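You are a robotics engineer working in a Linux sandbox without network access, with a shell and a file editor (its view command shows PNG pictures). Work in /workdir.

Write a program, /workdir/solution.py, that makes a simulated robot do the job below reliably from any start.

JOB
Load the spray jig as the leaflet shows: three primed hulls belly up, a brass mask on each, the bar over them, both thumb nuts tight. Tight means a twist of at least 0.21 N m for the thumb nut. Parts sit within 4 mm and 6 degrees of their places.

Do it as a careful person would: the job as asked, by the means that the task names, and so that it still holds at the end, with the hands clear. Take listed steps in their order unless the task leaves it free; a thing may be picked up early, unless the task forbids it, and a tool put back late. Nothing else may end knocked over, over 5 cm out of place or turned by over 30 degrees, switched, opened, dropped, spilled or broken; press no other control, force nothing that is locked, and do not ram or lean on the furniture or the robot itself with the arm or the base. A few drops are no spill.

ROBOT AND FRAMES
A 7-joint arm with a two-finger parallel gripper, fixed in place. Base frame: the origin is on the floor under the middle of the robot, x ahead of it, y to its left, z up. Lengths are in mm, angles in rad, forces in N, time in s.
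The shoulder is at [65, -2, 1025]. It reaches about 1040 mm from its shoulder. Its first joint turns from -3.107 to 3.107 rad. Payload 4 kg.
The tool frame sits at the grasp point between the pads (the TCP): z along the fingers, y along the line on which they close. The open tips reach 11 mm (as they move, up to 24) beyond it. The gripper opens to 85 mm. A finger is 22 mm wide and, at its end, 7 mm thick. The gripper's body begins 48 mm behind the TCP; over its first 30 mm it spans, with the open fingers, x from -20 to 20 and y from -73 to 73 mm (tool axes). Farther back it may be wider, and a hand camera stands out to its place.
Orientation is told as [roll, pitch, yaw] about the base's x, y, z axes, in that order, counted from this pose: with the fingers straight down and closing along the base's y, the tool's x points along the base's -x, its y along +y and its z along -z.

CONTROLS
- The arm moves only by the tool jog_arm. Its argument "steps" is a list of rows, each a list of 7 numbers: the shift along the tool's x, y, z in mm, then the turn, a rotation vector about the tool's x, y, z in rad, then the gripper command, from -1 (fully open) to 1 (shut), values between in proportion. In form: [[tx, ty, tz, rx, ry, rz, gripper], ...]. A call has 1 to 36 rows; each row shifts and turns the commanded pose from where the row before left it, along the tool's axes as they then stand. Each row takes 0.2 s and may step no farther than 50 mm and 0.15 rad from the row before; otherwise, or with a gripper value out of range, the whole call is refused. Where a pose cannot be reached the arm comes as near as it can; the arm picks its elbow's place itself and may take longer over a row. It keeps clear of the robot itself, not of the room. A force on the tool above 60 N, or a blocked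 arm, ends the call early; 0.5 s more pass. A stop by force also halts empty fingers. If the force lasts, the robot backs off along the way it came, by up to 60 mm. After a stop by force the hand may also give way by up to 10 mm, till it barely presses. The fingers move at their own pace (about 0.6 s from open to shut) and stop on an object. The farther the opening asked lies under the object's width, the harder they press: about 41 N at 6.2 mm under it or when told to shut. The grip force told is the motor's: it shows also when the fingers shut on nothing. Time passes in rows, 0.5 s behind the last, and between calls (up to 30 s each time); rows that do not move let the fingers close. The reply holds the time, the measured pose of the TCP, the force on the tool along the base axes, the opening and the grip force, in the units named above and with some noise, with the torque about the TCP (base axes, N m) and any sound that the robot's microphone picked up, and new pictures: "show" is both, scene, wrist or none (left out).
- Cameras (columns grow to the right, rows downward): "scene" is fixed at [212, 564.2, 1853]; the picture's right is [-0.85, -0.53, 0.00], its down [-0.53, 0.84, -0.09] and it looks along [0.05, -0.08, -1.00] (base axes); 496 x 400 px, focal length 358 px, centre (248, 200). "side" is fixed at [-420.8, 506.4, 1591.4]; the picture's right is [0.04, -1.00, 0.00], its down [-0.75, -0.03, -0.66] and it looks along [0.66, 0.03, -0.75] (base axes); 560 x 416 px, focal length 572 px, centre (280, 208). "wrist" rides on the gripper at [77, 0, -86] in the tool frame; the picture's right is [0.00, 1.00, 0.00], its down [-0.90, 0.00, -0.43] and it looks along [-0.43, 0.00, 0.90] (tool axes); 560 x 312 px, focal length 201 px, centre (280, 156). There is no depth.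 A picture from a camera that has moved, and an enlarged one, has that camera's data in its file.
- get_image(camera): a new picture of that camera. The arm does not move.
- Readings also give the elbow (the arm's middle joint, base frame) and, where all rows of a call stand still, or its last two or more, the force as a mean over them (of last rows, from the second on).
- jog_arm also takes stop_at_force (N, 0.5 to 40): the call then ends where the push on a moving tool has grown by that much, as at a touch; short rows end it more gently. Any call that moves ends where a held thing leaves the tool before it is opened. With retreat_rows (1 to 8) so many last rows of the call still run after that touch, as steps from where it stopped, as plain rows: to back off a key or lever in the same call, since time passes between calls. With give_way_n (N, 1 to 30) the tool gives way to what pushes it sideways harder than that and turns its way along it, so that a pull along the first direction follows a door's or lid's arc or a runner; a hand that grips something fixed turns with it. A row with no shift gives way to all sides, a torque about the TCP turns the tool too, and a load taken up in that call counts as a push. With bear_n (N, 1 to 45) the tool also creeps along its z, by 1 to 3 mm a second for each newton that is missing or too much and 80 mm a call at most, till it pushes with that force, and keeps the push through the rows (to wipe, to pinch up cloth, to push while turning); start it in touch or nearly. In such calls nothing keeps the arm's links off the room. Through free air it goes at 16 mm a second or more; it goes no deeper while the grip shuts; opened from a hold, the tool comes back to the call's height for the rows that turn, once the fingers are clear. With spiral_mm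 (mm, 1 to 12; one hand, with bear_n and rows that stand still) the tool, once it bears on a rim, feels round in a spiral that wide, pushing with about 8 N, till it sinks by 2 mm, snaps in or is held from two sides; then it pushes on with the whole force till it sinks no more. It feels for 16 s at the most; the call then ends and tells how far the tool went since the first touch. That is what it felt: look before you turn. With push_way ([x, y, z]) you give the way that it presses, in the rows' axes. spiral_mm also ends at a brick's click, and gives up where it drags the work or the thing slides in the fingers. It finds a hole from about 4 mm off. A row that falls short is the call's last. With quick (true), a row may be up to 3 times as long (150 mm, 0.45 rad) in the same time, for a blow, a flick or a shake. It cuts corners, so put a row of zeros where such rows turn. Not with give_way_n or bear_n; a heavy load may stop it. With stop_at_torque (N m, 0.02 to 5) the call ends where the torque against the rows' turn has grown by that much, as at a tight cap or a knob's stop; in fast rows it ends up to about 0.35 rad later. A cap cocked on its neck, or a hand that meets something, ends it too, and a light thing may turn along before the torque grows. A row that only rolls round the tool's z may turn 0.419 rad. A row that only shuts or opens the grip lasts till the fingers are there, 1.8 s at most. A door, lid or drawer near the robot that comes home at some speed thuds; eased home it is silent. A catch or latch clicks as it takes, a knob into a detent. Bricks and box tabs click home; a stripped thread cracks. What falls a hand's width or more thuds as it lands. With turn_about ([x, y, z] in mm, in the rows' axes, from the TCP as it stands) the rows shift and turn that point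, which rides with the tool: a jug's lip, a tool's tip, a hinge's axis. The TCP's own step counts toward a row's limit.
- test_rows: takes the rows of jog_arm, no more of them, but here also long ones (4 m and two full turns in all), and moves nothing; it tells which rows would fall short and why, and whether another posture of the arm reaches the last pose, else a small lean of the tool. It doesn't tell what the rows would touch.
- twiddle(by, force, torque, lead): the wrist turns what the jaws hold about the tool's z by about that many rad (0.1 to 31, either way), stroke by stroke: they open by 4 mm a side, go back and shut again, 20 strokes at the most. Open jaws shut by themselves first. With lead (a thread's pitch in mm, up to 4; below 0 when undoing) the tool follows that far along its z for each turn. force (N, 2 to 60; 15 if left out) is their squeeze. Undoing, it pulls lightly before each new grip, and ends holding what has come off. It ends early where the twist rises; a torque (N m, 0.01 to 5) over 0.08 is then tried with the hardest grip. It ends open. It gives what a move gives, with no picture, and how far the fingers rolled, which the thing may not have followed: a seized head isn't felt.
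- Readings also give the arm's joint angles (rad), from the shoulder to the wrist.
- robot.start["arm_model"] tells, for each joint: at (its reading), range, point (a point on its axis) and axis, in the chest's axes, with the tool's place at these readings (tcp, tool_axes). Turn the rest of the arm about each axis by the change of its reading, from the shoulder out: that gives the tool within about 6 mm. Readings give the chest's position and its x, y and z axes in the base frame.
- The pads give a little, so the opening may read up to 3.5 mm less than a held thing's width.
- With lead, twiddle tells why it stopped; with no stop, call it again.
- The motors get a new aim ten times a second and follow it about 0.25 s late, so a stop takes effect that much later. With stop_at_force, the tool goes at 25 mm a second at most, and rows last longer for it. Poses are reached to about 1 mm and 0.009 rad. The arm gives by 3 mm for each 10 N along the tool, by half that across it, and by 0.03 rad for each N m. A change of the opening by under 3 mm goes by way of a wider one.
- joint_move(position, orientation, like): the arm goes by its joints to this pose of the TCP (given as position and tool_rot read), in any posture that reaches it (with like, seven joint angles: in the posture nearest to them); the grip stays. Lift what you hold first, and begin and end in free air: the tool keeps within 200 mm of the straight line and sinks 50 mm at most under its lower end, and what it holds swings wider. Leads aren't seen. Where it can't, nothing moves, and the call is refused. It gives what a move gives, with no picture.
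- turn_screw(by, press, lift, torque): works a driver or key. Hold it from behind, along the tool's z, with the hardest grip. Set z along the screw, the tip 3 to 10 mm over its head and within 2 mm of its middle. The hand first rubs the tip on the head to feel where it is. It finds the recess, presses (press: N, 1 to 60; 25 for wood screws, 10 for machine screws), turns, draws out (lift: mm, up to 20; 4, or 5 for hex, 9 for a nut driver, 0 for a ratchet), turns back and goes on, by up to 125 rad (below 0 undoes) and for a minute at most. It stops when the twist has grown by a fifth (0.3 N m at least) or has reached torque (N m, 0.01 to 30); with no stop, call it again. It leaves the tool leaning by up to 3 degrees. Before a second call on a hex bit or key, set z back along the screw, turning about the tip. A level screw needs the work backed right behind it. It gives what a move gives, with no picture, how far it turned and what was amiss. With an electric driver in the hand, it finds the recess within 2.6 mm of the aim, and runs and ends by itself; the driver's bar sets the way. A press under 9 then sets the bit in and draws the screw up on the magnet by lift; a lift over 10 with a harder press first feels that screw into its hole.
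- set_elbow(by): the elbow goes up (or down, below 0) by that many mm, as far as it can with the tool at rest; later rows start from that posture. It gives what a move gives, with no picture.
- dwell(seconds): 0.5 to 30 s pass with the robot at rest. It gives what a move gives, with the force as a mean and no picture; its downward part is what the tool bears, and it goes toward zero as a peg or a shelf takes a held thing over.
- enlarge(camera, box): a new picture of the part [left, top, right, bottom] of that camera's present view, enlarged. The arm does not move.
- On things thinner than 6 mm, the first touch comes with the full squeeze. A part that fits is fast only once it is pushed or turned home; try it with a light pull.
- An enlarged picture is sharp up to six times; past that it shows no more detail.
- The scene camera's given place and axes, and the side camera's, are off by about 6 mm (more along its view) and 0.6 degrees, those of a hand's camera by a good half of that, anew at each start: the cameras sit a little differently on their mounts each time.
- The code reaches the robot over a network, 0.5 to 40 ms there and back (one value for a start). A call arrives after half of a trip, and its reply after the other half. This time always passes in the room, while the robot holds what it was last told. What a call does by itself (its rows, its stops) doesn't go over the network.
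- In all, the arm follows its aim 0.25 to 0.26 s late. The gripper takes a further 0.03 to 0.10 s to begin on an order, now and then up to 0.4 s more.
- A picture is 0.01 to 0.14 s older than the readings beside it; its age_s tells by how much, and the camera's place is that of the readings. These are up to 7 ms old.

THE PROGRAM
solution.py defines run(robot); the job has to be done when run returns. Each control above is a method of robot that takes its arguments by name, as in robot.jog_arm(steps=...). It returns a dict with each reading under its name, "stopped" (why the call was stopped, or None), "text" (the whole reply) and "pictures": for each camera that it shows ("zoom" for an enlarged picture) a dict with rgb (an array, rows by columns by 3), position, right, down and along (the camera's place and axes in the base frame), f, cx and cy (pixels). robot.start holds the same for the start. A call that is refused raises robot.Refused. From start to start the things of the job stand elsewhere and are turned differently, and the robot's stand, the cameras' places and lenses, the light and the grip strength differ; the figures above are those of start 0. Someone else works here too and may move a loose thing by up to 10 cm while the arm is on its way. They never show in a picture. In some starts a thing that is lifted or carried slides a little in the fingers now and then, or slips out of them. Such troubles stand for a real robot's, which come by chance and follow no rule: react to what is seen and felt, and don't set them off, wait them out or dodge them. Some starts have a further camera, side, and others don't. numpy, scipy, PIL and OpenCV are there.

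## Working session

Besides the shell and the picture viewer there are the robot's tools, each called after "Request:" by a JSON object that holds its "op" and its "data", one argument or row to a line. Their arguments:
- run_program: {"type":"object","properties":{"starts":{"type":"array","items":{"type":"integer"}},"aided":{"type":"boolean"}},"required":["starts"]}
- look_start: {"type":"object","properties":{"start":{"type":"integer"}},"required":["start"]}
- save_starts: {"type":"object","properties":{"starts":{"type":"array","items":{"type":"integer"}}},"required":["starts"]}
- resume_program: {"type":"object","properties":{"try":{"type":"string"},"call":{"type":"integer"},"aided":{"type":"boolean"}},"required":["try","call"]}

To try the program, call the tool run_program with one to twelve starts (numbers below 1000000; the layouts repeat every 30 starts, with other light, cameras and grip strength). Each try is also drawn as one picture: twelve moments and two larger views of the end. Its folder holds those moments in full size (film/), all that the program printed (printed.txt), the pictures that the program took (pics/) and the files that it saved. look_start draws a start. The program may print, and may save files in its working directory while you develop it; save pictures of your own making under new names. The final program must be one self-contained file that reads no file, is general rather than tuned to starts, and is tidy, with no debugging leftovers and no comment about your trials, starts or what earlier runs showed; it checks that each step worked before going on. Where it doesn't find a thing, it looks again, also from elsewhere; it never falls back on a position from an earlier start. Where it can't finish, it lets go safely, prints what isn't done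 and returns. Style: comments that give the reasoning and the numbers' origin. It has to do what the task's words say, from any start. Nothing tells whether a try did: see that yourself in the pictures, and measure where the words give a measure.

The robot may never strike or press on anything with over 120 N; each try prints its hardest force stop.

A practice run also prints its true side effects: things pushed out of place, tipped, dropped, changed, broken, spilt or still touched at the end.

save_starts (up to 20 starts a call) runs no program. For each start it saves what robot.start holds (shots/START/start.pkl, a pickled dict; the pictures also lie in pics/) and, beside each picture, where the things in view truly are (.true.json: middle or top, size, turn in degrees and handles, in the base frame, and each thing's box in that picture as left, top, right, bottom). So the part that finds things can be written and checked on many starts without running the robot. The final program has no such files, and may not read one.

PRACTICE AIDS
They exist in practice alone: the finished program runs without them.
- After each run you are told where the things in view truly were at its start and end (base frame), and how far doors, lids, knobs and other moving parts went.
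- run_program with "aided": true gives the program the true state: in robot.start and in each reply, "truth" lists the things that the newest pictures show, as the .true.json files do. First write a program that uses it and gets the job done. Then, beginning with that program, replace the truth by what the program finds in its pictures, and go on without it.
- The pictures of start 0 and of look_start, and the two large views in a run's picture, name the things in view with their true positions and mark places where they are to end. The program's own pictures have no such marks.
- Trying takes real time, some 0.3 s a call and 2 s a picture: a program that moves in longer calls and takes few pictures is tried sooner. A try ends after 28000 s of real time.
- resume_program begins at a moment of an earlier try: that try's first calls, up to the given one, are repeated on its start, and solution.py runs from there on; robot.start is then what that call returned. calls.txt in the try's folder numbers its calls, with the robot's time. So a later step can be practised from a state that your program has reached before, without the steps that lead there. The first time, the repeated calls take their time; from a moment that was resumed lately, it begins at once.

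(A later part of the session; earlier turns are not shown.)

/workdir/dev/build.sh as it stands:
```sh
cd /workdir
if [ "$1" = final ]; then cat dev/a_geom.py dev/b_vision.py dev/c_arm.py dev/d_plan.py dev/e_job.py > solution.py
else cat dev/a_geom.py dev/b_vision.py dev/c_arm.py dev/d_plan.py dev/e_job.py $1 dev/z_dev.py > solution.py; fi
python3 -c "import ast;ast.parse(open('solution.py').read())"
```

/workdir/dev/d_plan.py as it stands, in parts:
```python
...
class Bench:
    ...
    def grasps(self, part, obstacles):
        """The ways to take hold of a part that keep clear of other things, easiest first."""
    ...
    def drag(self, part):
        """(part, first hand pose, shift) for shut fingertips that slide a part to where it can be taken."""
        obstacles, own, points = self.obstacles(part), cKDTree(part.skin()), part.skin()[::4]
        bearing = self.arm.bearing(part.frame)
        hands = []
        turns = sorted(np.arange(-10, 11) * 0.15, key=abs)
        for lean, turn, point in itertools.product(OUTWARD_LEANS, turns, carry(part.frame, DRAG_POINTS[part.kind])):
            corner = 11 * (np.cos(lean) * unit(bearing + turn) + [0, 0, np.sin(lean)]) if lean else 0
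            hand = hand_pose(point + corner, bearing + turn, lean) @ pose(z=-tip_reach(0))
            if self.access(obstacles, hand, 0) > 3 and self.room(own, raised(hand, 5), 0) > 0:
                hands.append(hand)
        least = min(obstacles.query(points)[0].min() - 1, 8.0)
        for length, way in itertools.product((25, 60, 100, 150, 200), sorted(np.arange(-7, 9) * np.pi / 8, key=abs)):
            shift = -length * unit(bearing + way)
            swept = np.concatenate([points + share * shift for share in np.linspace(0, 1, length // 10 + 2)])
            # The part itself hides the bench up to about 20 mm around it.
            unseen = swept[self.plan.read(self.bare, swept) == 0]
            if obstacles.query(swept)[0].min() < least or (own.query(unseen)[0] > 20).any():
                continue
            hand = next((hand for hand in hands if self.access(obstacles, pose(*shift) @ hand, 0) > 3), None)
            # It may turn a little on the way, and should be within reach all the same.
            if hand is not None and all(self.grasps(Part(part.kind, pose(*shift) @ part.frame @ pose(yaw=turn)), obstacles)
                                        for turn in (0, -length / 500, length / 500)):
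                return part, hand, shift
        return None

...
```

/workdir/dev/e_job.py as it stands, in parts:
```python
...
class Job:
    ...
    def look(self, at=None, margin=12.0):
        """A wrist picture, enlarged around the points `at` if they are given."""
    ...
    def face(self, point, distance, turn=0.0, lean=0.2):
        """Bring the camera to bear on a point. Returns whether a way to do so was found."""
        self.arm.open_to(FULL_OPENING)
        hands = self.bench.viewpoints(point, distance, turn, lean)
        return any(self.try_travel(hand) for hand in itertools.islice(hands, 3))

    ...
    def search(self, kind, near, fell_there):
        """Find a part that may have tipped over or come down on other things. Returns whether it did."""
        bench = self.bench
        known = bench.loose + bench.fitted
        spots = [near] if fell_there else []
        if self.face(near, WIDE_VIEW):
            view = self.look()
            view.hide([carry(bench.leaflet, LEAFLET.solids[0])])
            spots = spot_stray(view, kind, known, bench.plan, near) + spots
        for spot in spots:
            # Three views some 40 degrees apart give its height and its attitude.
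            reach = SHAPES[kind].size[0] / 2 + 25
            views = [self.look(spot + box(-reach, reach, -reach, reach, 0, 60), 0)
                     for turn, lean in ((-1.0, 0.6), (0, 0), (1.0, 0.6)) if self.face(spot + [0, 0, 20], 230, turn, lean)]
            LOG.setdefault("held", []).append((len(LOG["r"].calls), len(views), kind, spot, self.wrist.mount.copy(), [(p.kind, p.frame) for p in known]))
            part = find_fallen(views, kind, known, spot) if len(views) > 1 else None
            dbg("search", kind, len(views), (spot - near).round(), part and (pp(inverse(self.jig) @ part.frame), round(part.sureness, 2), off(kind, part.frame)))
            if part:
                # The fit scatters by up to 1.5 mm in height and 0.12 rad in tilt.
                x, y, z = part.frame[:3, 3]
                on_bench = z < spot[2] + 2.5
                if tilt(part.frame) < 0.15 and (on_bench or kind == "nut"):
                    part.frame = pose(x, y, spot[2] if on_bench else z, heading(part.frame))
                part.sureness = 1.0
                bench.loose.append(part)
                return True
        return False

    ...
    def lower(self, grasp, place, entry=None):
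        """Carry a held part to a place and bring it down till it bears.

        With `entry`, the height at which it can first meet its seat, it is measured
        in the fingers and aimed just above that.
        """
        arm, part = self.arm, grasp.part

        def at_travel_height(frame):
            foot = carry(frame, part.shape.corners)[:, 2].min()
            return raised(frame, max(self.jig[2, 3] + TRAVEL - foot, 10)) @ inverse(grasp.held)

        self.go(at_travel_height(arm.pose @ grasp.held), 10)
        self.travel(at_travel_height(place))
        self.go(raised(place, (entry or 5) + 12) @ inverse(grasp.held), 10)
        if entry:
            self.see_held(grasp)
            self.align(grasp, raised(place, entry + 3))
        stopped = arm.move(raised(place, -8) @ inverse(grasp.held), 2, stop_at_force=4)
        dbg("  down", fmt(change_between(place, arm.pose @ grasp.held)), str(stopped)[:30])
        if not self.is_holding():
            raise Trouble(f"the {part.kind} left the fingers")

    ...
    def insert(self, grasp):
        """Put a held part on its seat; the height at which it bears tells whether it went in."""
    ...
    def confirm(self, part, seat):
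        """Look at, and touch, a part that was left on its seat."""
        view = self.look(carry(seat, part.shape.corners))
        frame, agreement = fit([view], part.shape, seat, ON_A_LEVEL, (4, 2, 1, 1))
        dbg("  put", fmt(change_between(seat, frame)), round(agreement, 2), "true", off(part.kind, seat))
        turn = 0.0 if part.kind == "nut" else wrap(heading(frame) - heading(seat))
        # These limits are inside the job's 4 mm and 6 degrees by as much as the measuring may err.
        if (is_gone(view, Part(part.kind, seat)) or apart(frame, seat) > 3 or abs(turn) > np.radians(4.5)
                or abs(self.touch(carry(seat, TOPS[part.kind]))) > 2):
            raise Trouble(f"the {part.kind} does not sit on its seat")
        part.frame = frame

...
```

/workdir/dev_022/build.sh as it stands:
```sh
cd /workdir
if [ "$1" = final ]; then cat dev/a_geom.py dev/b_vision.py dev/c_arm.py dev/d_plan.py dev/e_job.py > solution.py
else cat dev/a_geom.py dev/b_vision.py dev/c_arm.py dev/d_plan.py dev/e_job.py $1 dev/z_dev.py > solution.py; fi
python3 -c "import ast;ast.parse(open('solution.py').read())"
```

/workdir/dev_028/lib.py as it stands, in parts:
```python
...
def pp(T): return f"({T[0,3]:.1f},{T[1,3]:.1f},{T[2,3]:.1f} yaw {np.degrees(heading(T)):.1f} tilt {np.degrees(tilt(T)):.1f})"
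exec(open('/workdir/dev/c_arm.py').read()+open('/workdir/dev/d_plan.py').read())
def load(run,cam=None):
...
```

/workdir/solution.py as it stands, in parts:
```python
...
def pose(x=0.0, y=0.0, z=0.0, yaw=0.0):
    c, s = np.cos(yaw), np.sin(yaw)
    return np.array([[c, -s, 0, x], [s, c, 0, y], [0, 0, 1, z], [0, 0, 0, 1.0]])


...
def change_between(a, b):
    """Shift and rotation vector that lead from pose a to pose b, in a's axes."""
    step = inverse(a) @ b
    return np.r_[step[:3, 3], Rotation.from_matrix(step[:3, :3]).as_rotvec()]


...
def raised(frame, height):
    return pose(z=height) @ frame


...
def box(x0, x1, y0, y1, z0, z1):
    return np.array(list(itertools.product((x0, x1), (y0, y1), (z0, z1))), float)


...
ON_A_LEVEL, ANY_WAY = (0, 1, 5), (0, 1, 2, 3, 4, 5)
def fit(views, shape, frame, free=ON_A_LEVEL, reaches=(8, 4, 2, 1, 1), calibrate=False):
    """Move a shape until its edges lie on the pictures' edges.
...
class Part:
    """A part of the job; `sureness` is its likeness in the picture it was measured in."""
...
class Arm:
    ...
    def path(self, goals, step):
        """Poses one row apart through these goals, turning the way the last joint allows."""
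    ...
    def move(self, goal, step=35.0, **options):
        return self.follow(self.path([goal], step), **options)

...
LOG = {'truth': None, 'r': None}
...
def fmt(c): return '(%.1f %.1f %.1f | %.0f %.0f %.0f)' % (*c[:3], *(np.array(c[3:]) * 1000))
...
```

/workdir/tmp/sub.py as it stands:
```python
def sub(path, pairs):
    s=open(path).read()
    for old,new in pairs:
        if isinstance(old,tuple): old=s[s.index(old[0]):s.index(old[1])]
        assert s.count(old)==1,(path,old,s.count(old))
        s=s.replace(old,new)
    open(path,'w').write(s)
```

Request:
{"op": "run_program", "data": {
  "starts": [17,20,13,26,6],
  "aided": true
}}

```text
start 17: the program ran to its end; ended at 1562 s after 642 calls; force stops 0; side effects: none; picture: runs/031_start17/film.png
truly, at the start (base frame, mm): primed hull middle [229.0, 455.0, 749.0], turned 117.0 degrees; brass belly mask middle [549.0, 166.0, 761.0], turned 52.0 degrees; primed hull middle [151.0, 624.0, 749.0], turned 88.0 degrees; brass belly mask middle [497.0, 286.0, 761.0], turned 22.0 degrees; primed hull middle [289.0, 705.0, 749.0], turned 103.0 degrees; brass belly mask middle [695.0, 273.0, 761.0], turned 87.0 degrees; clamp bar middle [351.0, 292.0, 745.0], turned -48.0 degrees; thumb nut middle [283.0, 536.0, 749.0], turned -90.0 degrees; thumb nut middle [598.0, 112.0, 749.0], turned -154.0 degrees; side slide middle [33.0, 681.0, 750.0], turned -40.0 degrees
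truly, at the end (base frame, mm): primed hull middle [471.0, 349.0, 761.0], turned 45.0 degrees; brass belly mask middle [424.0, 396.0, 774.0], turned 45.0 degrees; primed hull middle [425.0, 396.0, 761.0], turned 45.0 degrees; brass belly mask middle [378.0, 442.0, 774.0], turned -135.0 degrees; primed hull middle [378.0, 443.0, 761.0], turned 45.0 degrees; brass belly mask middle [471.0, 349.0, 774.0], turned 45.0 degrees; clamp bar middle [424.0, 395.0, 778.0], turned -45.0 degrees; thumb nut middle [342.0, 478.0, 792.0], turned -10.0 degrees; thumb nut middle [506.0, 314.0, 792.0], turned -46.0 degrees; spray jig leaflet middle [561.0, 540.0, 873.0], turned -50.0 degrees
The jig is loaded and both nuts are tight.
cpu 319

start 20: the program ran to its end; ended at 1402 s after 677 calls; force stops 0; side effects: sj knob2 on the floor; picture: runs/031_start20/film.png
truly, at the start (base frame, mm): primed hull middle [132.0, 494.0, 749.0], turned -11.0 degrees; brass belly mask middle [508.0, 71.0, 761.0], turned 140.0 degrees; primed hull middle [261.0, 512.0, 749.0], turned -50.0 degrees; brass belly mask middle [616.0, 124.0, 761.0], turned 150.0 degrees; primed hull middle [257.0, 671.0, 749.0], turned 160.0 degrees; brass belly mask middle [657.0, 203.0, 761.0], turned -54.0 degrees; clamp bar middle [316.0, 270.0, 745.0], turned -55.0 degrees; thumb nut middle [187.0, 633.0, 749.0], turned 81.0 degrees; thumb nut middle [548.0, 205.0, 749.0], turned -80.0 degrees; spray jig leaflet middle [566.0, 492.0, 873.0], turned -45.0 degrees; side slide middle [33.0, 610.0, 750.0], turned -40.0 degrees
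truly, at the end (base frame, mm): primed hull middle [425.0, 325.0, 761.0], turned 45.0 degrees; brass belly mask middle [424.0, 325.0, 774.0], turned -135.0 degrees; primed hull middle [472.0, 279.0, 761.0], turned 45.0 degrees; brass belly mask middle [471.0, 279.0, 774.0], turned 46.0 degrees; primed hull middle [378.0, 373.0, 761.0], turned 45.0 degrees; brass belly mask middle [378.0, 372.0, 774.0], turned 45.0 degrees; clamp bar middle [424.0, 325.0, 778.0], turned 135.0 degrees; thumb nut middle [506.0, 243.0, 792.0], turned 115.0 degrees; thumb nut middle [8.0, -2047.0, 14.0], turned -98.0 degrees; spray jig leaflet middle [566.0, 492.0, 873.0], turned -45.0 degrees
Not done: no further nut was found. Still to fit: {'nut': 1}.
cpu 273

start 13: the program ran to its end; ended at 1802 s after 779 calls; force stops 0; side effects: none; picture: runs/031_start13/film.png
truly, at the start (base frame, mm): primed hull middle [109.0, 571.0, 749.0], turned 8.0 degrees; brass belly mask middle [743.0, 180.0, 761.0], turned -164.0 degrees; primed hull middle [281.0, 596.0, 749.0], turned -44.0 degrees; brass belly mask middle [605.0, 150.0, 761.0], turned -11.0 degrees; primed hull middle [353.0, 749.0, 749.0], turned 110.0 degrees; brass belly mask middle [611.0, 262.0, 761.0], turned -36.0 degrees; clamp bar middle [356.0, 296.0, 745.0], turned -64.0 degrees; thumb nut middle [205.0, 451.0, 749.0], turned 119.0 degrees; thumb nut middle [551.0, 242.0, 749.0], turned -176.0 degrees; side slide middle [33.0, 681.0, 750.0], turned -40.0 degrees
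truly, at the end (base frame, mm): primed hull middle [424.0, 396.0, 761.0], turned 45.0 degrees; brass belly mask middle [471.0, 350.0, 774.0], turned -134.0 degrees; primed hull middle [471.0, 349.0, 761.0], turned 45.0 degrees; brass belly mask middle [424.0, 396.0, 774.0], turned 45.0 degrees; primed hull middle [378.0, 443.0, 761.0], turned 45.0 degrees; brass belly mask middle [378.0, 442.0, 774.0], turned -136.0 degrees; clamp bar middle [424.0, 396.0, 778.0], turned -45.0 degrees; thumb nut middle [342.0, 478.0, 792.0], turned -170.0 degrees; thumb nut middle [506.0, 314.0, 792.0], turned 66.0 degrees; spray jig leaflet middle [578.0, 546.0, 873.0], turned -45.0 degrees
The jig is loaded and both nuts are tight.
cpu 335

start 26: the program ran to its end; ended at 1535 s after 669 calls; force stops 0; side effects: none; picture: runs/031_start26/film.png
truly, at the start (base frame, mm): primed hull middle [175.0, 514.0, 749.0], turned -61.0 degrees; brass belly mask middle [512.0, 169.0, 761.0], turned -150.0 degrees; primed hull middle [151.0, 697.0, 749.0], turned 144.0 degrees; brass belly mask middle [573.0, 268.0, 761.0], turned 160.0 degrees; primed hull middle [331.0, 768.0, 749.0], turned -145.0 degrees; brass belly mask middle [721.0, 267.0, 761.0], turned -69.0 degrees; clamp bar middle [329.0, 330.0, 745.0], turned -36.0 degrees; thumb nut middle [229.0, 582.0, 749.0], turned 74.0 degrees; thumb nut middle [540.0, 100.0, 749.0], turned -54.0 degrees; side slide middle [-2.0, 716.0, 750.0], turned -40.0 degrees
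truly, at the end (base frame, mm): primed hull middle [389.0, 431.0, 761.0], turned 45.0 degrees; brass belly mask middle [389.0, 431.0, 774.0], turned 46.0 degrees; primed hull middle [435.0, 385.0, 761.0], turned 45.0 degrees; brass belly mask middle [342.0, 478.0, 774.0], turned -135.0 degrees; primed hull middle [343.0, 478.0, 761.0], turned 45.0 degrees; brass belly mask middle [435.0, 385.0, 774.0], turned -135.0 degrees; clamp bar middle [389.0, 431.0, 778.0], turned 135.0 degrees; thumb nut middle [307.0, 513.0, 792.0], turned -63.0 degrees; thumb nut middle [471.0, 349.0, 792.0], turned 171.0 degrees; spray jig leaflet middle [545.0, 569.0, 873.0], turned -43.0 degrees
The jig is loaded and both nuts are tight.
cpu 305

start 6: the program ran to its end; ended at 1346 s after 541 calls; force stops 0; side effects: none; picture: runs/031_start6/film.png
truly, at the start (base frame, mm): primed hull middle [344.0, 795.0, 749.0], turned -100.0 degrees; brass belly mask middle [580.0, 150.0, 761.0], turned 85.0 degrees; primed hull middle [217.0, 588.0, 749.0], turned 28.0 degrees; brass belly mask middle [677.0, 252.0, 761.0], turned 120.0 degrees; primed hull middle [275.0, 687.0, 749.0], turned -49.0 degrees; brass belly mask middle [773.0, 313.0, 761.0], turned 173.0 degrees; clamp bar middle [386.0, 332.0, 745.0], turned -43.0 degrees; thumb nut middle [289.0, 474.0, 749.0], turned -25.0 degrees; thumb nut middle [578.0, 287.0, 749.0], turned 174.0 degrees; spray jig leaflet middle [595.0, 558.0, 873.0], turned -41.0 degrees
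truly, at the end (base frame, mm): primed hull middle [413.0, 478.0, 761.0], turned 45.0 degrees; brass belly mask middle [413.0, 478.0, 774.0], turned 45.0 degrees; primed hull middle [508.0, 385.0, 761.0], turned 45.0 degrees; brass belly mask middle [460.0, 431.0, 774.0], turned -136.0 degrees; primed hull middle [460.0, 431.0, 761.0], turned 45.0 degrees; brass belly mask middle [506.0, 385.0, 774.0], turned 45.0 degrees; clamp bar middle [460.0, 432.0, 778.0], turned -45.0 degrees; thumb nut middle [378.0, 513.0, 792.0], turned 59.0 degrees; thumb nut middle [542.0, 349.0, 792.0], turned -35.0 degrees; spray jig leaflet middle [595.0, 558.0, 873.0], turned -41.0 degrees
The jig is loaded and both nuts are tight.
cpu 233
```

```bash
cd /workdir; for s in 17 20 13 26 6; do echo == $s; grep "DROP\|search\|False$\|TROUBLE\|UNFLIP\|cannot" runs/031_start$s/dbg.txt | grep -v dropped | sed 's/np.float64//; s/search \([a-z]*\) 3 \[[^]]*\]/S/' | cut -c1-125 | head -26; done
```

```text
== 17
[38] DROP hull (-16.4,-24.9,75.7 yaw 11.6 tilt 0.2)
[56] S ('(-25.8,-29.4,14.9 yaw -175.7 tilt 10.1)', (0.78), '(-0.4 -1.1 -0.1 yaw 1 tilt 7)')
[56] plan hull D512 lean 0.2/0.1 left 0.0 w40.7 cost 5.8 False
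[60] plan hull D514 lean 0.2/0.1 left 0.0 w40.7 cost 5.8 False
[164] DROP mask (-9.6,-7.0,76.5 yaw 171.7 tilt 0.4)
[182] S ('(11.4,-19.0,20.1 yaw 6.4 tilt 56.5)', (0.7), '(-0.6 -1.4 -0.1 yaw 1 tilt 57)')
[182] plan mask D549 lean 0.3/0.5 left 0.2 w11.6 cost 0.7 False
[214] S ('(16.2,-241.0,-0.1 yaw -93.4 tilt 4.7)', (0.76), '(-0.3 -0.5 -0.6 yaw 0 tilt 0)')
[227] DROP mask (2.5,18.5,75.7 yaw -14.3 tilt 0.1)
[245] S ('(23.5,11.2,17.0 yaw -27.1 tilt 7.1)', (0.67), '(-0.5 0.3 -0.6 yaw 1 tilt 5)')
[245] plan mask D562 lean 0.1/0.0 left 0.0 w11.6 cost 0.9 False
[349] DROP bar (-20.7,-3.9,75.0 yaw 89.4 tilt 0.4)
[367] S ('(-39.3,-5.8,28.4 yaw -91.2 tilt 6.7)', (0.94), '(0.1 -0.9 0.6 yaw 0 tilt 7)')
[375] plan bar D499 lean 0.1/0.0 left 0.0 w26.0 cost 2.9 False
[430] DROP nut (-12.5,-148.5,76.7 yaw 126.7 tilt 0.1)
[448] S ('(-37.8,-199.0,18.7 yaw -149.9 tilt 179.7)', (0.93), '(0.5 0.5 0.8 yaw 74 tilt 180)')
[448] plan nut D530 lean 0.6/1.3 left 1.2 w27.8 cost 24.9 False
[480] S ('(-42.9,-202.4,14.9 yaw -36.9 tilt 90.6)', (0.9), '(0.3 0.9 0.6 yaw -171 tilt 90)')
[480] plan nut D527 lean 0.5/0.8 left 0.3 w27.8 cost -1.0 False
[512] S ('(-23.4,-202.0,0.3 yaw 9.9 tilt 4.0)', (0.9), '(-0.1 0.1 -0.4 yaw 166 tilt 0)')
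[525] DROP nut (-4.5,-134.0,73.8 yaw 118.8 tilt 0.1)
[543] S ('(-7.1,-244.9,0.2 yaw -156.2 tilt 2.9)', (0.9), '(-0.3 -0.3 -0.3 yaw -142 tilt 0)')
== 20
[69] DROP hull (-43.3,162.3,74.6 yaw -27.7 tilt 0.2)
[87] S ('(-51.1,179.3,2.7 yaw -17.3 tilt 4.3)', (0.77), '(-0.3 0.1 -0.7 yaw 0 tilt 2)')
[87] plan hull D462 lean 0.1/0.0 left 0.0 w40.7 cost 0.1 False
[166] DROP mask (5.4,43.0,76.0 yaw 173.0 tilt 0.3)
[184] S ('(-1.5,18.6,15.9 yaw 1.2 tilt 21.4)', (0.74), '(0.2 0.1 1.1 yaw -0 tilt 21)')
[184] plan mask D486 lean 0.4/0.0 left 0.0 w11.6 cost 0.6 False
[266] DROP mask (-1.6,-96.6,75.6 yaw 15.7 tilt 0.3)
[284] S ('(-53.9,-10.0,13.9 yaw 150.8 tilt 17.1)', (0.61), '(-0.7 -0.7 0.2 yaw 1 tilt 15)')
[284] plan mask D435 lean 0.3/0.1 left 0.0 w11.6 cost 2.3 False
[337] TROUBLE stopped in row 7: the held thing left the tool; the commande 0.0 (-125.6,40.5,78.5 yaw 76.0 tilt 179.7)
[355] S ('(-127.9,41.4,-0.3 yaw -104.0 tilt 0.1)', (1.0), '(0.2 0.5 0.2 yaw -0 tilt 0)')
[369] DROP bar (-0.7,0.0,68.1 yaw 89.7 tilt 0.2)
[387] S ('(0.3,-0.2,33.1 yaw 89.7 tilt 1.3)', (0.94), '(-0.4 -0.4 -0.1 yaw 0 tilt 0)')
[387] plan bar D488 lean 0.0/0.0 left 0.0 w26.0 cost 1.9 False
[439] DROP nut (1.1,-133.2,74.4 yaw 126.3 tilt 0.4)
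[457] S ('(109.6,-193.0,22.4 yaw -0.3 tilt 128.3)', (0.98), '(0.2 -0.4 -0.0 yaw 163 tilt 130)')
[457] plan nut D636 lean 0.2/1.2 left 1.2 w27.8 cost 21.9 False
[489] S ('(-61.6,-284.1,14.4 yaw 126.9 tilt 89.8)', (0.93), '(-0.4 -0.2 0.6 yaw 172 tilt 90)')
[489] plan nut D528 lean 0.8/0.6 left 0.2 w27.8 cost -2.7 False
[521] S ('(-61.4,-278.0,0.9 yaw 89.4 tilt 2.8)', (0.91), '(-0.0 -1.0 -0.8 yaw 37 tilt 0)')
[534] DROP nut (-9.5,-141.5,75.3 yaw -143.6 tilt 0.2)
[552] S None
== 13
[42] DROP hull (2.8,-39.9,74.7 yaw -7.5 tilt 0.2)
[60] S ('(-2.2,-58.2,33.9 yaw -0.4 tilt 171.1)', (0.88), '(-0.8 -1.0 0.7 yaw 0 tilt 172)')
[60] plan hull D537 lean 0.3/1.4 left 1.4 w40.7 cost 24.4 False
[92] S ('(-26.0,185.3,4.5 yaw 103.0 tilt 3.2)', (0.82), '(0.2 -0.3 -0.5 yaw 0 tilt 4)')
[92] plan hull D552 lean 0.1/0.0 left 0.0 w40.7 cost 0.4 False
[96] plan hull D552 lean 0.1/0.0 left 0.0 w40.7 cost 0.4 False
[167] plan hull D803 lean 0.4/0.4 left 0.0 w40.7 cost 6.3 False
[195] TROUBLE stopped in row 12: the held thing left the tool; the command 0.0 (-8.3,94.6,100.9 yaw 3.4 tilt 179.8)
[213] S ('(11.5,200.8,0.2 yaw 16.2 tilt 1.5)', (0.78), '(-0.4 0.7 -0.1 yaw -0 tilt 0)')
[251] DROP mask (12.0,-31.2,75.4 yaw 153.2 tilt 0.1)
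[269] S ('(40.8,-48.6,15.5 yaw 142.7 tilt 16.6)', (0.72), '(0.8 -0.8 -0.4 yaw 0 tilt 16)')
[269] plan mask D579 lean 0.3/0.0 left 0.0 w11.6 cost 0.2 False
[297] DROP mask (-25.8,12.6,73.8 yaw 157.1 tilt 0.4)
[315] S ('(-86.4,49.1,16.3 yaw -100.7 tilt 66.3)', (0.74), '(-1.0 -0.0 0.0 yaw -0 tilt 68)')
[315] plan mask D457 lean 0.1/0.9 left 0.2 w11.6 cost 5.8 False
[347] S ('(-21.7,241.0,0.3 yaw -104.7 tilt 1.1)', (0.77), '(0.1 -0.4 -0.8 yaw 1 tilt 0)')
[437] DROP bar (-25.1,-4.7,75.6 yaw 86.5 tilt 0.4)
[455] S ('(-45.3,-6.9,28.2 yaw -94.3 tilt 7.1)', (1.0), '(-0.4 -1.0 0.1 yaw 0 tilt 7)')
[455] plan bar D492 lean 0.1/0.0 left 0.0 w26.0 cost 2.2 False
[480] TROUBLE stopped in row 11: the held thing left the tool; the command 0.0 (0.8,319.3,101.0 yaw 31.9 tilt 179.7)
[498] S ('(-0.1,318.3,0.0 yaw -148.8 tilt 0.8)', (1.0), '(0.1 -0.7 0.1 yaw -0 tilt 0)')
[538] DROP nut (-9.4,-156.7,74.7 yaw -93.6 tilt 0.1)
[556] S ('(-22.9,-296.0,15.3 yaw -11.3 tilt 90.6)', (0.94), '(-1.2 0.1 -0.8 yaw -145 tilt 90)')
[556] plan nut D583 lean 0.8/0.6 left 0.2 w27.8 cost -2.7 False
[588] S ('(-0.5,-298.4,0.8 yaw 12.7 tilt 3.2)', (0.88), '(0.2 0.6 -0.7 yaw -55 tilt 0)')
[601] DROP nut (-1.2,-187.1,74.6 yaw 96.7 tilt 0.1)
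== 26
[46] DROP hull (4.2,72.5,74.8 yaw 32.8 tilt 0.2)
[64] S ('(3.9,71.7,18.3 yaw -145.5 tilt 7.1)', (0.71), '(0.1 0.7 -1.2 yaw 0 tilt 0)')
[64] plan hull D561 lean 0.1/0.0 left 0.0 w40.7 cost 1.5 False
[68] plan hull D561 lean 0.1/0.0 left 0.0 w40.7 cost 1.5 False
[133] plan hull D815 lean 0.4/0.4 left 0.0 w40.7 cost 4.1 False
[187] DROP mask (0.1,66.2,47.0 yaw 179.9 tilt 0.1)
[205] S ('(0.6,66.3,12.5 yaw 0.5 tilt 0.9)', (0.68), '(0.0 -1.3 -0.1 yaw -1 tilt 0)')
[205] plan mask D556 lean 0.0/0.0 left 0.0 w11.6 cost 1.9 False
[233] DROP mask (4.2,88.2,76.2 yaw -6.8 tilt 0.3)
[251] S ('(-29.3,86.1,48.4 yaw 26.1 tilt 113.4)', (0.81), '(-0.2 -0.7 0.4 yaw -0 tilt 113)')
[251] plan mask D533 lean 0.4/0.6 left 1.0 w1.7 cost 7.7 False
[260] TROUBLE stopped in row 9: the held thing left the tool; the commande 0.0 (9.5,83.7,119.5 yaw 30.6 tilt 156.6)
[279] S ('(-17.2,116.4,20.8 yaw 167.5 tilt 63.2)', (0.77), '(0.0 0.7 0.1 yaw 0 tilt 63)')
[279] plan mask D554 lean 0.2/0.7 left 0.2 w11.6 cost 4.4 False
[311] S ('(-80.1,301.9,-0.2 yaw -153.3 tilt 0.5)', (0.88), '(0.1 0.8 -0.4 yaw 0 tilt 0)')
[398] DROP bar (0.0,0.8,68.3 yaw -90.0 tilt 0.2)
[416] S ('(0.9,-0.4,32.7 yaw 89.9 tilt 1.4)', (0.91), '(0.0 0.3 0.3 yaw 0 tilt 0)')
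[416] plan bar D544 lean 0.0/0.0 left 0.0 w26.0 cost 1.9 False
[472] DROP nut (0.3,-116.2,66.0 yaw 119.9 tilt 0.2)
[490] S ('(-1.0,-115.9,51.2 yaw 34.1 tilt 4.0)', (0.94), '(-0.4 -0.8 -0.2 yaw 84 tilt 0)')
[603] DROP nut (-0.7,115.3,65.8 yaw 90.1 tilt 0.3)
[621] S ('(-1.0,115.8,51.4 yaw 143.4 tilt 4.5)', (0.94), '(-0.7 0.5 -0.4 yaw -165 tilt 0)')
== 6
[45] DROP hull (-24.8,82.5,75.7 yaw -7.2 tilt 0.2)
[63] S ('(-28.1,93.2,38.1 yaw -13.5 tilt 116.4)', (0.84), '(-0.9 0.2 0.0 yaw 0 tilt 116)')
[63] plan hull D572 lean 0.5/0.6 left 1.0 w18.1 cost 8.8 False
[95] S ('(-102.0,214.3,0.7 yaw -19.9 tilt 1.1)', (0.77), '(-0.5 -0.9 -0.9 yaw -0 tilt 0)')
[147] plan hull D846 lean 0.4/0.4 left 0.0 w40.7 cost 4.7 False
[151] plan hull D845 lean 0.4/0.4 left 0.0 w40.7 cost 4.7 False
[205] DROP mask (14.3,-131.6,74.6 yaw 119.9 tilt 0.2)
[223] S ('(-94.0,-224.2,1.4 yaw 131.9 tilt 0.4)', (0.71), '(0.9 -0.1 -0.2 yaw 0 tilt 2)')
[236] DROP mask (-27.9,-11.1,75.0 yaw 149.2 tilt 0.3)
[254] S ('(-49.7,-18.2,12.8 yaw -135.9 tilt 15.5)', (0.67), '(0.2 0.3 2.4 yaw -0 tilt 16)')
[254] plan mask D538 lean 0.3/0.0 left 0.0 w11.6 cost 0.1 False
[329] plan mask D779 lean 0.3/0.3 left 0.0 w11.6 cost 3.6 False
[382] DROP bar (-11.0,-1.6,75.4 yaw -105.6 tilt 0.3)
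[400] S ('(-84.2,-7.8,-0.4 yaw -91.4 tilt 0.6)', (0.98), '(0.5 -0.3 0.3 yaw 0 tilt 0)')
```

```bash
cd /workdir && mkdir -p dev_031 && cp dev/*.py dev_031/ && python3 - <<'E'
import sys; sys.path.insert(0,'tmp')
from sub import sub
sub('dev/e_job.py',[('        stopped = arm.move(raised(place, -8)','        arm.move(raised(place, -8)'),
('fmt(change_between(place, arm.pose @ grasp.held)), str(stopped)[:30])','fmt(change_between(place, arm.pose @ grasp.held)), str(arm.reply["stopped"])[:30])')])
E
cat > dev/final.py <<'E'
import re,ast,builtins
text=''
for f in ('a_geom','b_vision','c_arm','d_plan','e_job'):
    t=''.join(l for l in open(f'/workdir/dev/{f}.py') if not re.match(r'\s*(dbg\(|LOG\.)',l))
    text+=t.strip('\n')+'\n\n\n'
text=text.rstrip('\n')+'\n'
tree=ast.parse(text)
open('/workdir/solution.py','w').write(text)
# crude lint: unused names, undefined names, long lines
loads={n.id for n in ast.walk(tree) if isinstance(n,ast.Name) and isinstance(n.ctx,ast.Load)}
attrs={n.attr for n in ast.walk(tree) if isinstance(n,ast.Attribute) and isinstance(n.ctx,ast.Load)}
stores={n.id for n in ast.walk(tree) if isinstance(n,ast.Name) and isinstance(n.ctx,ast.Store)}
defs={n.name for n in ast.walk(tree) if isinstance(n,(ast.FunctionDef,ast.ClassDef))}
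imps={(a.asname or a.name) for n in ast.walk(tree) if isinstance(n,(ast.Import,ast.ImportFrom)) for a in n.names}
args={a.arg for n in ast.walk(tree) if isinstance(n,ast.arguments) for a in n.args+n.kwonlyargs+([n.vararg] if n.vararg else [])+([n.kwarg] if n.kwarg else [])}
exc={n.name for n in ast.walk(tree) if isinstance(n,ast.ExceptHandler)}
print('unused',sorted((stores|defs|imps)-loads-attrs-{'_','__init__','run'}))
print('undefined',sorted(loads-stores-defs-imps-args-exc-set(dir(builtins))))
print('unused attrs',sorted({n.attr for n in ast.walk(tree) if isinstance(n,ast.Attribute) and isinstance(n.ctx,ast.Store)}-attrs))
for f in ast.walk(tree):
    if isinstance(f,ast.FunctionDef):
        l={n.id for n in ast.walk(f) if isinstance(n,ast.Name) and isinstance(n.ctx,ast.Load)}
        s={n.id for n in ast.walk(f) if isinstance(n,ast.Name) and isinstance(n.ctx,ast.Store)}|{a.arg for a in f.args.args}
        if s-l-{'_','self'}: print('in',f.name,s-l-{'_','self'})
lines=text.split('\n'); print(len(lines),'lines; long:',[(i+1,len(l)) for i,l in enumerate(lines) if len(l)>120])
E
python3 dev/final.py; grep -n "Adapt\|dbg\|LOG\|truth\|pickle\|open(" solution.py
```

```text
unused []
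undefined []
unused attrs []
in confirm {'agreement'}
1633 lines; long: [(1058, 123), (1251, 122)]
```

```bash
cd /workdir && python3 - <<'E'
import sys; sys.path.insert(0,'tmp')
from sub import sub
sub('dev/e_job.py',[('''        frame, agreement = fit([view], part.shape, seat, ON_A_LEVEL, (4, 2, 1, 1))
''','''        frame = fit([view], part.shape, seat, ON_A_LEVEL, (4, 2, 1, 1))[0]
'''),('fmt(change_between(seat, frame)), round(agreement, 2), "true"','fmt(change_between(seat, frame)), "true"'),
('''            views = [self.look(spot + box(-reach, reach, -reach, reach, 0, 60), 0)
                     for turn, lean in ((-1.0, 0.6), (0, 0), (1.0, 0.6)) if self.face(spot + [0, 0, 20], 230, turn, lean)]
''','''            views = [self.look(spot + box(-reach, reach, -reach, reach, 0, 60), 0)
                     for turn, lean in ((-1.0, 0.6), (0, 0), (1.0, 0.6))
                     if self.face(spot + [0, 0, 20], 230, turn, lean)]
''')])
sub('dev/d_plan.py',[('''            if hand is not None and all(self.grasps(Part(part.kind, pose(*shift) @ part.frame @ pose(yaw=turn)), obstacles)
                                        for turn in (0, -length / 500, length / 500)):
''','''            ends = [pose(*shift) @ part.frame @ pose(yaw=turn) for turn in (0, -length / 500, length / 500)]
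            if hand is not None and all(self.grasps(Part(part.kind, end), obstacles) for end in ends):
''')])
E
python3 dev/final.py; sed -n '/^# -* planning/,/def routes/p' solution.py
```

```text
unused []
undefined []
unused attrs []
1634 lines; long: []
# ---------------------------------------------------------------- planning

# The leaflet's steps: each part's kind and its seat in the jig's frame. A hull
# stands on the plate around its pad, a mask's plate lies on the hull's belly, the
# bar on the masks' blocks and the posts, and a nut ends on the bar.
STEPS = ([("hull", pose(0.7, y, PLATE_TOP)) for y in PAD_YS]
         + [("mask", pose(0, y, PLATE_TOP + BELLY - 13)) for y in reversed(PAD_YS)]
         + [("bar", pose(0, 0, POST_TOP, np.pi / 2))]
         + [("nut", pose(0, y, POST_TOP + 10)) for y in STUD_YS])

# The width between the pads, and the fingertips' height over the part's foot. A
# mask is held by its peg, since on its seat the hull's tracks flank its plate.
GRIPS = {"hull": (40.7, 3.0), "mask": (11.6, 22.5), "bar": (26.0, 2.0), "nut": (27.8, 5.0)}

# Where a tipped part can be pinched: the point, the part's axis along which the fingers
# close, and the width. None stands for any line across the round peg or knob. A hull
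# is taken near an end or by the upper track, which leaves the hand room to turn it.
PINCHES = {
    "hull": [((36, 0, 7), 1, 40.7), ((-36, 0, 7), 1, 40.7), ((0, 15, 9), 2, 18.1), ((0, -15, 9), 2, 18.1)],
    "mask": [((0, 0, 34), None, 11.6), ((42, 0, 12), 1, 26.8), ((-42, 0, 12), 1, 26.8),
             ((32, 0, 13.8), 2, 1.7), ((-32, 0, 13.8), 2, 1.7), ((0, 0, 28), 2, 30.3)],
    "bar": [((0, 8, 5), 2, 10.0), ((0, -8, 5), 2, 10.0)],
    "nut": [((0, 0, 13), None, 27.8), ((0, 0, 9), 2, 18.0)]}

# Flat places near the middle where fingertips can bear on a part to drag it.
DRAG_POINTS = {"hull": [(0, 0, BELLY)], "mask": [(-27, 0, 14.7), (27, 0, 14.7)],
               "bar": [(-20, 0, 10), (20, 0, 10)], "nut": [(0, 0, 18)]}

TRAVEL = 75.0  # a carried part's foot over the bench; a seated nut stands 61 mm high
DRAW_BACK = 30.0  # along the fingers, from a part that was righted; more than they overlap it

# Leaning or banking farther, the hand would bring its camera or its body down on the bench.
OUTWARD_LEANS, LEANS, BANKS = np.linspace(0, 1, 11), np.linspace(-1, 1.4, 25), np.linspace(-0.6, 0.6, 13)
ATTITUDES = np.array([hand_pose([0, 0, 0], 0, lean, bank) for lean in LEANS for bank in BANKS])


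class Grasp:
    """A hand pose on a part, and what is to be done with it."""

    def __init__(self, part, hand, width, cost):
        self.part, self.hand = part, hand
        self.held = inverse(hand) @ part.frame  # the part in the tool frame
        self.width = width  # between the pads
        self.cost = cost  # how awkward it is
        self.attitude = None  # the hand's when it sets the part down, at yaw 0
        self.opening = None  # to come down with
        self.place = None  # where it is to put the part
        self.final = False  # whether that place is the part's seat
        self.taken = False  # whether the fingers have had hold of the part


class Bench:
    """What stands where, and what the hand can do among those things."""

    def __init__(self, arm, jig, leaflet):
        self.arm, self.jig, self.leaflet = arm, jig, leaflet
        self.loose, self.fitted = [], []
        self.bumps = []  # hand poses on the way to which the fingers met something
        self.plan = Plan(jig @ pose(60), 280, 560, 2.5)
        self.bare = np.zeros(self.plan.points.shape[:2], bool)  # cells seen as bare bench

    def obstacles(self, without=None):
        parts = [part.skin() for part in self.loose + self.fitted if part is not without]
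        fixed = [carry(self.jig, np.r_[JIG.skin, PADS.skin, NEIGHBOURS.skin]),
                 carry(self.leaflet, np.r_[LEAFLET.skin, WALL.skin])]
        return cKDTree(np.concatenate(fixed + parts))

    def room(self, obstacles, hand, opening):
        """The least gap between the hand and the obstacles."""
        balls = hand_balls(opening)
        return np.min(obstacles.query(carry(hand, balls[:, :3]), distance_upper_bound=150)[0] - balls[:, 3])

    def access(self, obstacles, hand, opening):
        """The least gap on the way straight down to a hand pose; -1 if that is ruled out."""
        balls = hand_balls(opening)
        if (np.min(carry(hand, balls[:, :3])[:, 2] - balls[:, 3]) < self.jig[2, 3] + 0.5
                or not (self.arm.at_ease(hand) and self.arm.at_ease(raised(hand, TRAVEL)))):
            return -1.0
        return min(self.room(obstacles, raised(hand, height), opening) for height in (0, 15, 40, TRAVEL))

    def is_on_bench(self, part):
        return part.is_level() and part.frame[2, 3] < self.jig[2, 3] + 1

    def upright_grasps(self, part):
        """Grasps for a part that stands on its foot.

        Beyond about 700 mm the hand has to lean. It leans only about the line on
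        which the fingers close, so the part stays level between the pads.
        """
        width, tips = GRIPS[part.kind]
        if part.kind in ("hull", "bar"):
            yaws, shifts = (0, np.pi), (0, -12, 12, -22, 22)
        else:
            yaws, shifts = self.arm.bearing(part.frame) - heading(part.frame) + np.arange(-20, 21) * 0.13, (0,)
        lifts = (0,) if self.is_on_bench(part) else (0, 4)  # to keep the tips off what it lies on
        for yaw, shift, lean, lift in itertools.product(yaws, shifts, OUTWARD_LEANS, lifts):
            # A finger is 22 mm wide, so a lean brings one corner of its tip down.
            tip = [shift, 0, tips + lift + 11 * np.sin(lean)] + 5 * np.sin(lean) * unit(yaw)
            cost = 10 * lean + 0.06 * abs(shift) + 0.3 * lift
            if part.kind == "mask":  # held crosswise, it shows both its ends to the camera
                cost += 3 * np.cos(yaw) ** 2
            grasp = Grasp(part, part.frame @ hand_pose(tip, yaw, lean) @ pose(z=-tip_reach(width)), width, cost)
            grasp.attitude = hand_pose([0, 0, 0], 0, lean)
            yield grasp

    def tipped_grasps(self, part):
        """Grasps for a part that has tipped over, each with the attitude that rights it best.

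        A part that is let go most of the way up settles on its foot; else it is taken again.
        """
        axis, ups = part.frame[:3, 2], ATTITUDES[:, 2, :3]
        across = np.arctan2(axis[1], axis[0]) + np.pi / 2 + np.arange(6 if axis[2] < -0.97 else 1) * np.pi / 6
        for point, along, width in PINCHES[part.kind]:
            balls = hand_balls(width + 16)
            lowest = np.min(ups @ balls[:, :3].T - balls[:, 3], axis=1)
            lines = [unit(angle) for angle in across] if along is None else [part.frame[:3, along]]
            for line, sign, lean, depth in itertools.product(lines, (1, -1), LEANS, (7, 4, 1, -3, -7)):
                x, y, z = sign * line
                if abs(z) > 0.75 or (depth < 0 and along != 2):  # only flat faces are held by the tips' ends
                    continue
                hand = hand_pose(carry(part.frame, point), np.arctan2(x, -y), lean, -np.arcsin(z))
                grasp = Grasp(part, hand @ pose(z=depth - tip_reach(width)), width, 3 * abs(lean) - depth)
                feet = np.min(ups @ carry(grasp.held, part.shape.corners).T, axis=1)
                left = np.arccos(np.clip(ups @ grasp.held[:3, 2], -1, 1))
                costs = 15 * np.maximum(left - 0.2, 0) + 5 * np.arccos(-ups[:, 2]) ** 2 + 100 * (lowest < feet + 3)
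                grasp.attitude = ATTITUDES[costs.argmin()]
                grasp.cost += costs.min()
                yield grasp

    def grasps(self, part, obstacles):
        """The ways to take hold of a part that keep clear of other things, easiest first."""
        own, found = cKDTree(part.skin()), []
        for grasp in self.tipped_grasps(part) if part.is_tipped() else self.upright_grasps(part):
            bumps = sum(np.abs(bump - grasp.hand)[:3].dot([30, 30, 30, 1]).max() < 10 for bump in self.bumps)
            options = []
            for play in (16, 7):
                gap = self.access(obstacles, grasp.hand, grasp.width + play)
                if gap > 2 and self.room(own, grasp.hand, grasp.width + play) > 0:
                    options.append((0.2 * (16 - play) + 0.3 * max(0, 10 - gap), grasp.width + play))
                if gap > 10 or gap == -1:
                    break
            if options:
                tightness, grasp.opening = min(options)
                grasp.cost += tightness + 0.2 * self.arm.posture(grasp.hand)[2] ** 2 + 5 * bumps
                found.append(grasp)
        return sorted(found, key=lambda grasp: grasp.cost)

    def to_seat(self, grasps, seat, obstacles):
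        """The easiest of these grasps that can also put the part on its seat, or None."""
        for grasp in grasps:
            kind = grasp.part.kind
            # A nut is screwed on about the tool's axis, so it has to be held straight.
            if not grasp.part.is_level() or np.pi - tilt(grasp.hand) > (0.01 if kind == "nut" else 0.25):
                continue
            turns = {"hull": [0], "nut": np.arange(12) * np.pi / 6}.get(kind, [0, np.pi])
            hands = [seat @ pose(yaw=turn) @ inverse(grasp.held) for turn in turns]
            # A nut comes with the wrist wound back, for a long first turn.
            roll = 2.1 if kind == "nut" else 0.0
            for hand in sorted(hands, key=lambda hand: abs(self.arm.posture(hand)[2] - roll)):
                if self.access(obstacles, hand, grasp.width + 8) > 1:
                    grasp.place, grasp.final = hand @ grasp.held, True
                    return grasp
        return None

    def to_rest(self, grasps, obstacles):
        """A grasp that moves its part to bare bench where it is easier to take, or None."""
        room = cv2.distanceTransform(self.bare.astype(np.uint8), cv2.DIST_L2, 5) * self.plan.cell
        spots = [pose(*spot) for spot in self.plan.points[::8, ::8][room[::8, ::8] > 25]]
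        for grasp in grasps[:4] + grasps[4::len(grasps) // 6 + 1]:
            part, options = grasp.part, []
            rest = grasp.attitude @ grasp.held  # then brought to stand on the origin
            rest[:3, 3] -= np.r_[carry(rest, part.shape.middle)[:2], carry(rest, part.shape.corners)[:, 2].min()]
            for spot, turn in itertools.product(spots, (0, -0.4, 0.4, -0.8, 0.8, -1.3, 1.3, -1.8, 1.8)):
                distance = self.arm.distance(spot)
                # A hull's nose that points at the robot asks for a roll that the wrist lacks.
                nose_in = part.kind == "hull" and abs(wrap(turn + heading(rest))) > 2.6
                if 420 < distance < max(self.arm.distance(part.frame) - 40, 660) and not nose_in:
                    options.append((max(distance - 660, 0) + 0.2 * apart(spot, part.frame) + 30 * abs(turn),
                                    spot @ pose(yaw=self.arm.bearing(spot) + turn) @ rest))
            # What is let go aslant needs room to settle, and the fingers room to draw back from under it.
            spread = np.ptp(carry(rest, part.shape.corners)[:, 2]) / 4 if tilt(rest) > 0.3 else 0
            backs = (0, DRAW_BACK) if part.is_tipped() else (0,)
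            for _, place in sorted(options, key=lambda option: option[0]):
                points, hand = carry(place, part.shape.skin[::8]), place @ inverse(grasp.held)
                if (self.plan.read(room, points).min() > 12 + spread and obstacles.query(points)[0].min() > 22 + spread
                        and all(self.access(obstacles, hand @ pose(z=-back), grasp.opening) > 5 for back in backs)):
                    grasp.place = place
                    return grasp
        return None

    def choose(self, parts, seat):
        """The best next move for one of these parts: to the seat if that can be done."""
        obstacles = {part: self.obstacles(part) for part in parts}
        plain = {part: self.grasps(part, obstacles[part]) for part in parts}
        moves = [self.to_seat(plain[part], seat, obstacles[part]) for part in parts]
        if not any(moves):
            moves = [self.to_rest(plain[part], obstacles[part]) for part in parts]
        return min(filter(None, moves), key=lambda grasp: grasp.cost + apart(grasp.part.frame, seat) / 200,
                   default=None)

    def drag(self, part):
        """(part, first hand pose, shift) for shut fingertips that slide a part to where it can be taken."""
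        obstacles, own, points = self.obstacles(part), cKDTree(part.skin()), part.skin()[::4]
        bearing = self.arm.bearing(part.frame)
        hands = []
        turns = sorted(np.arange(-10, 11) * 0.15, key=abs)
        for lean, turn, point in itertools.product(OUTWARD_LEANS, turns, carry(part.frame, DRAG_POINTS[part.kind])):
            corner = 11 * (np.cos(lean) * unit(bearing + turn) + [0, 0, np.sin(lean)]) if lean else 0
            hand = hand_pose(point + corner, bearing + turn, lean) @ pose(z=-tip_reach(0))
            if self.access(obstacles, hand, 0) > 3 and self.room(own, raised(hand, 5), 0) > 0:
                hands.append(hand)
        least = min(obstacles.query(points)[0].min() - 1, 8.0)
        for length, way in itertools.product((25, 60, 100, 150, 200), sorted(np.arange(-7, 9) * np.pi / 8, key=abs)):
            shift = -length * unit(bearing + way)
            swept = np.concatenate([points + share * shift for share in np.linspace(0, 1, length // 10 + 2)])
            # The part itself hides the bench up to about 20 mm around it.
            unseen = swept[self.plan.read(self.bare, swept) == 0]
            if obstacles.query(swept)[0].min() < least or (own.query(unseen)[0] > 20).any():
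                continue
            hand = next((hand for hand in hands if self.access(obstacles, pose(*shift) @ hand, 0) > 3), None)
            # It may turn a little on the way, and should be within reach all the same.
            ends = [pose(*shift) @ part.frame @ pose(yaw=turn) for turn in (0, -length / 500, length / 500)]
            if hand is not None and all(self.grasps(Part(part.kind, end), obstacles) for end in ends):
                return part, hand, shift
        return None

    def routes(self, goal, opening, grasp=None):
```

```bash
cd /workdir && sh dev/build.sh
```

```text
(no output)
```

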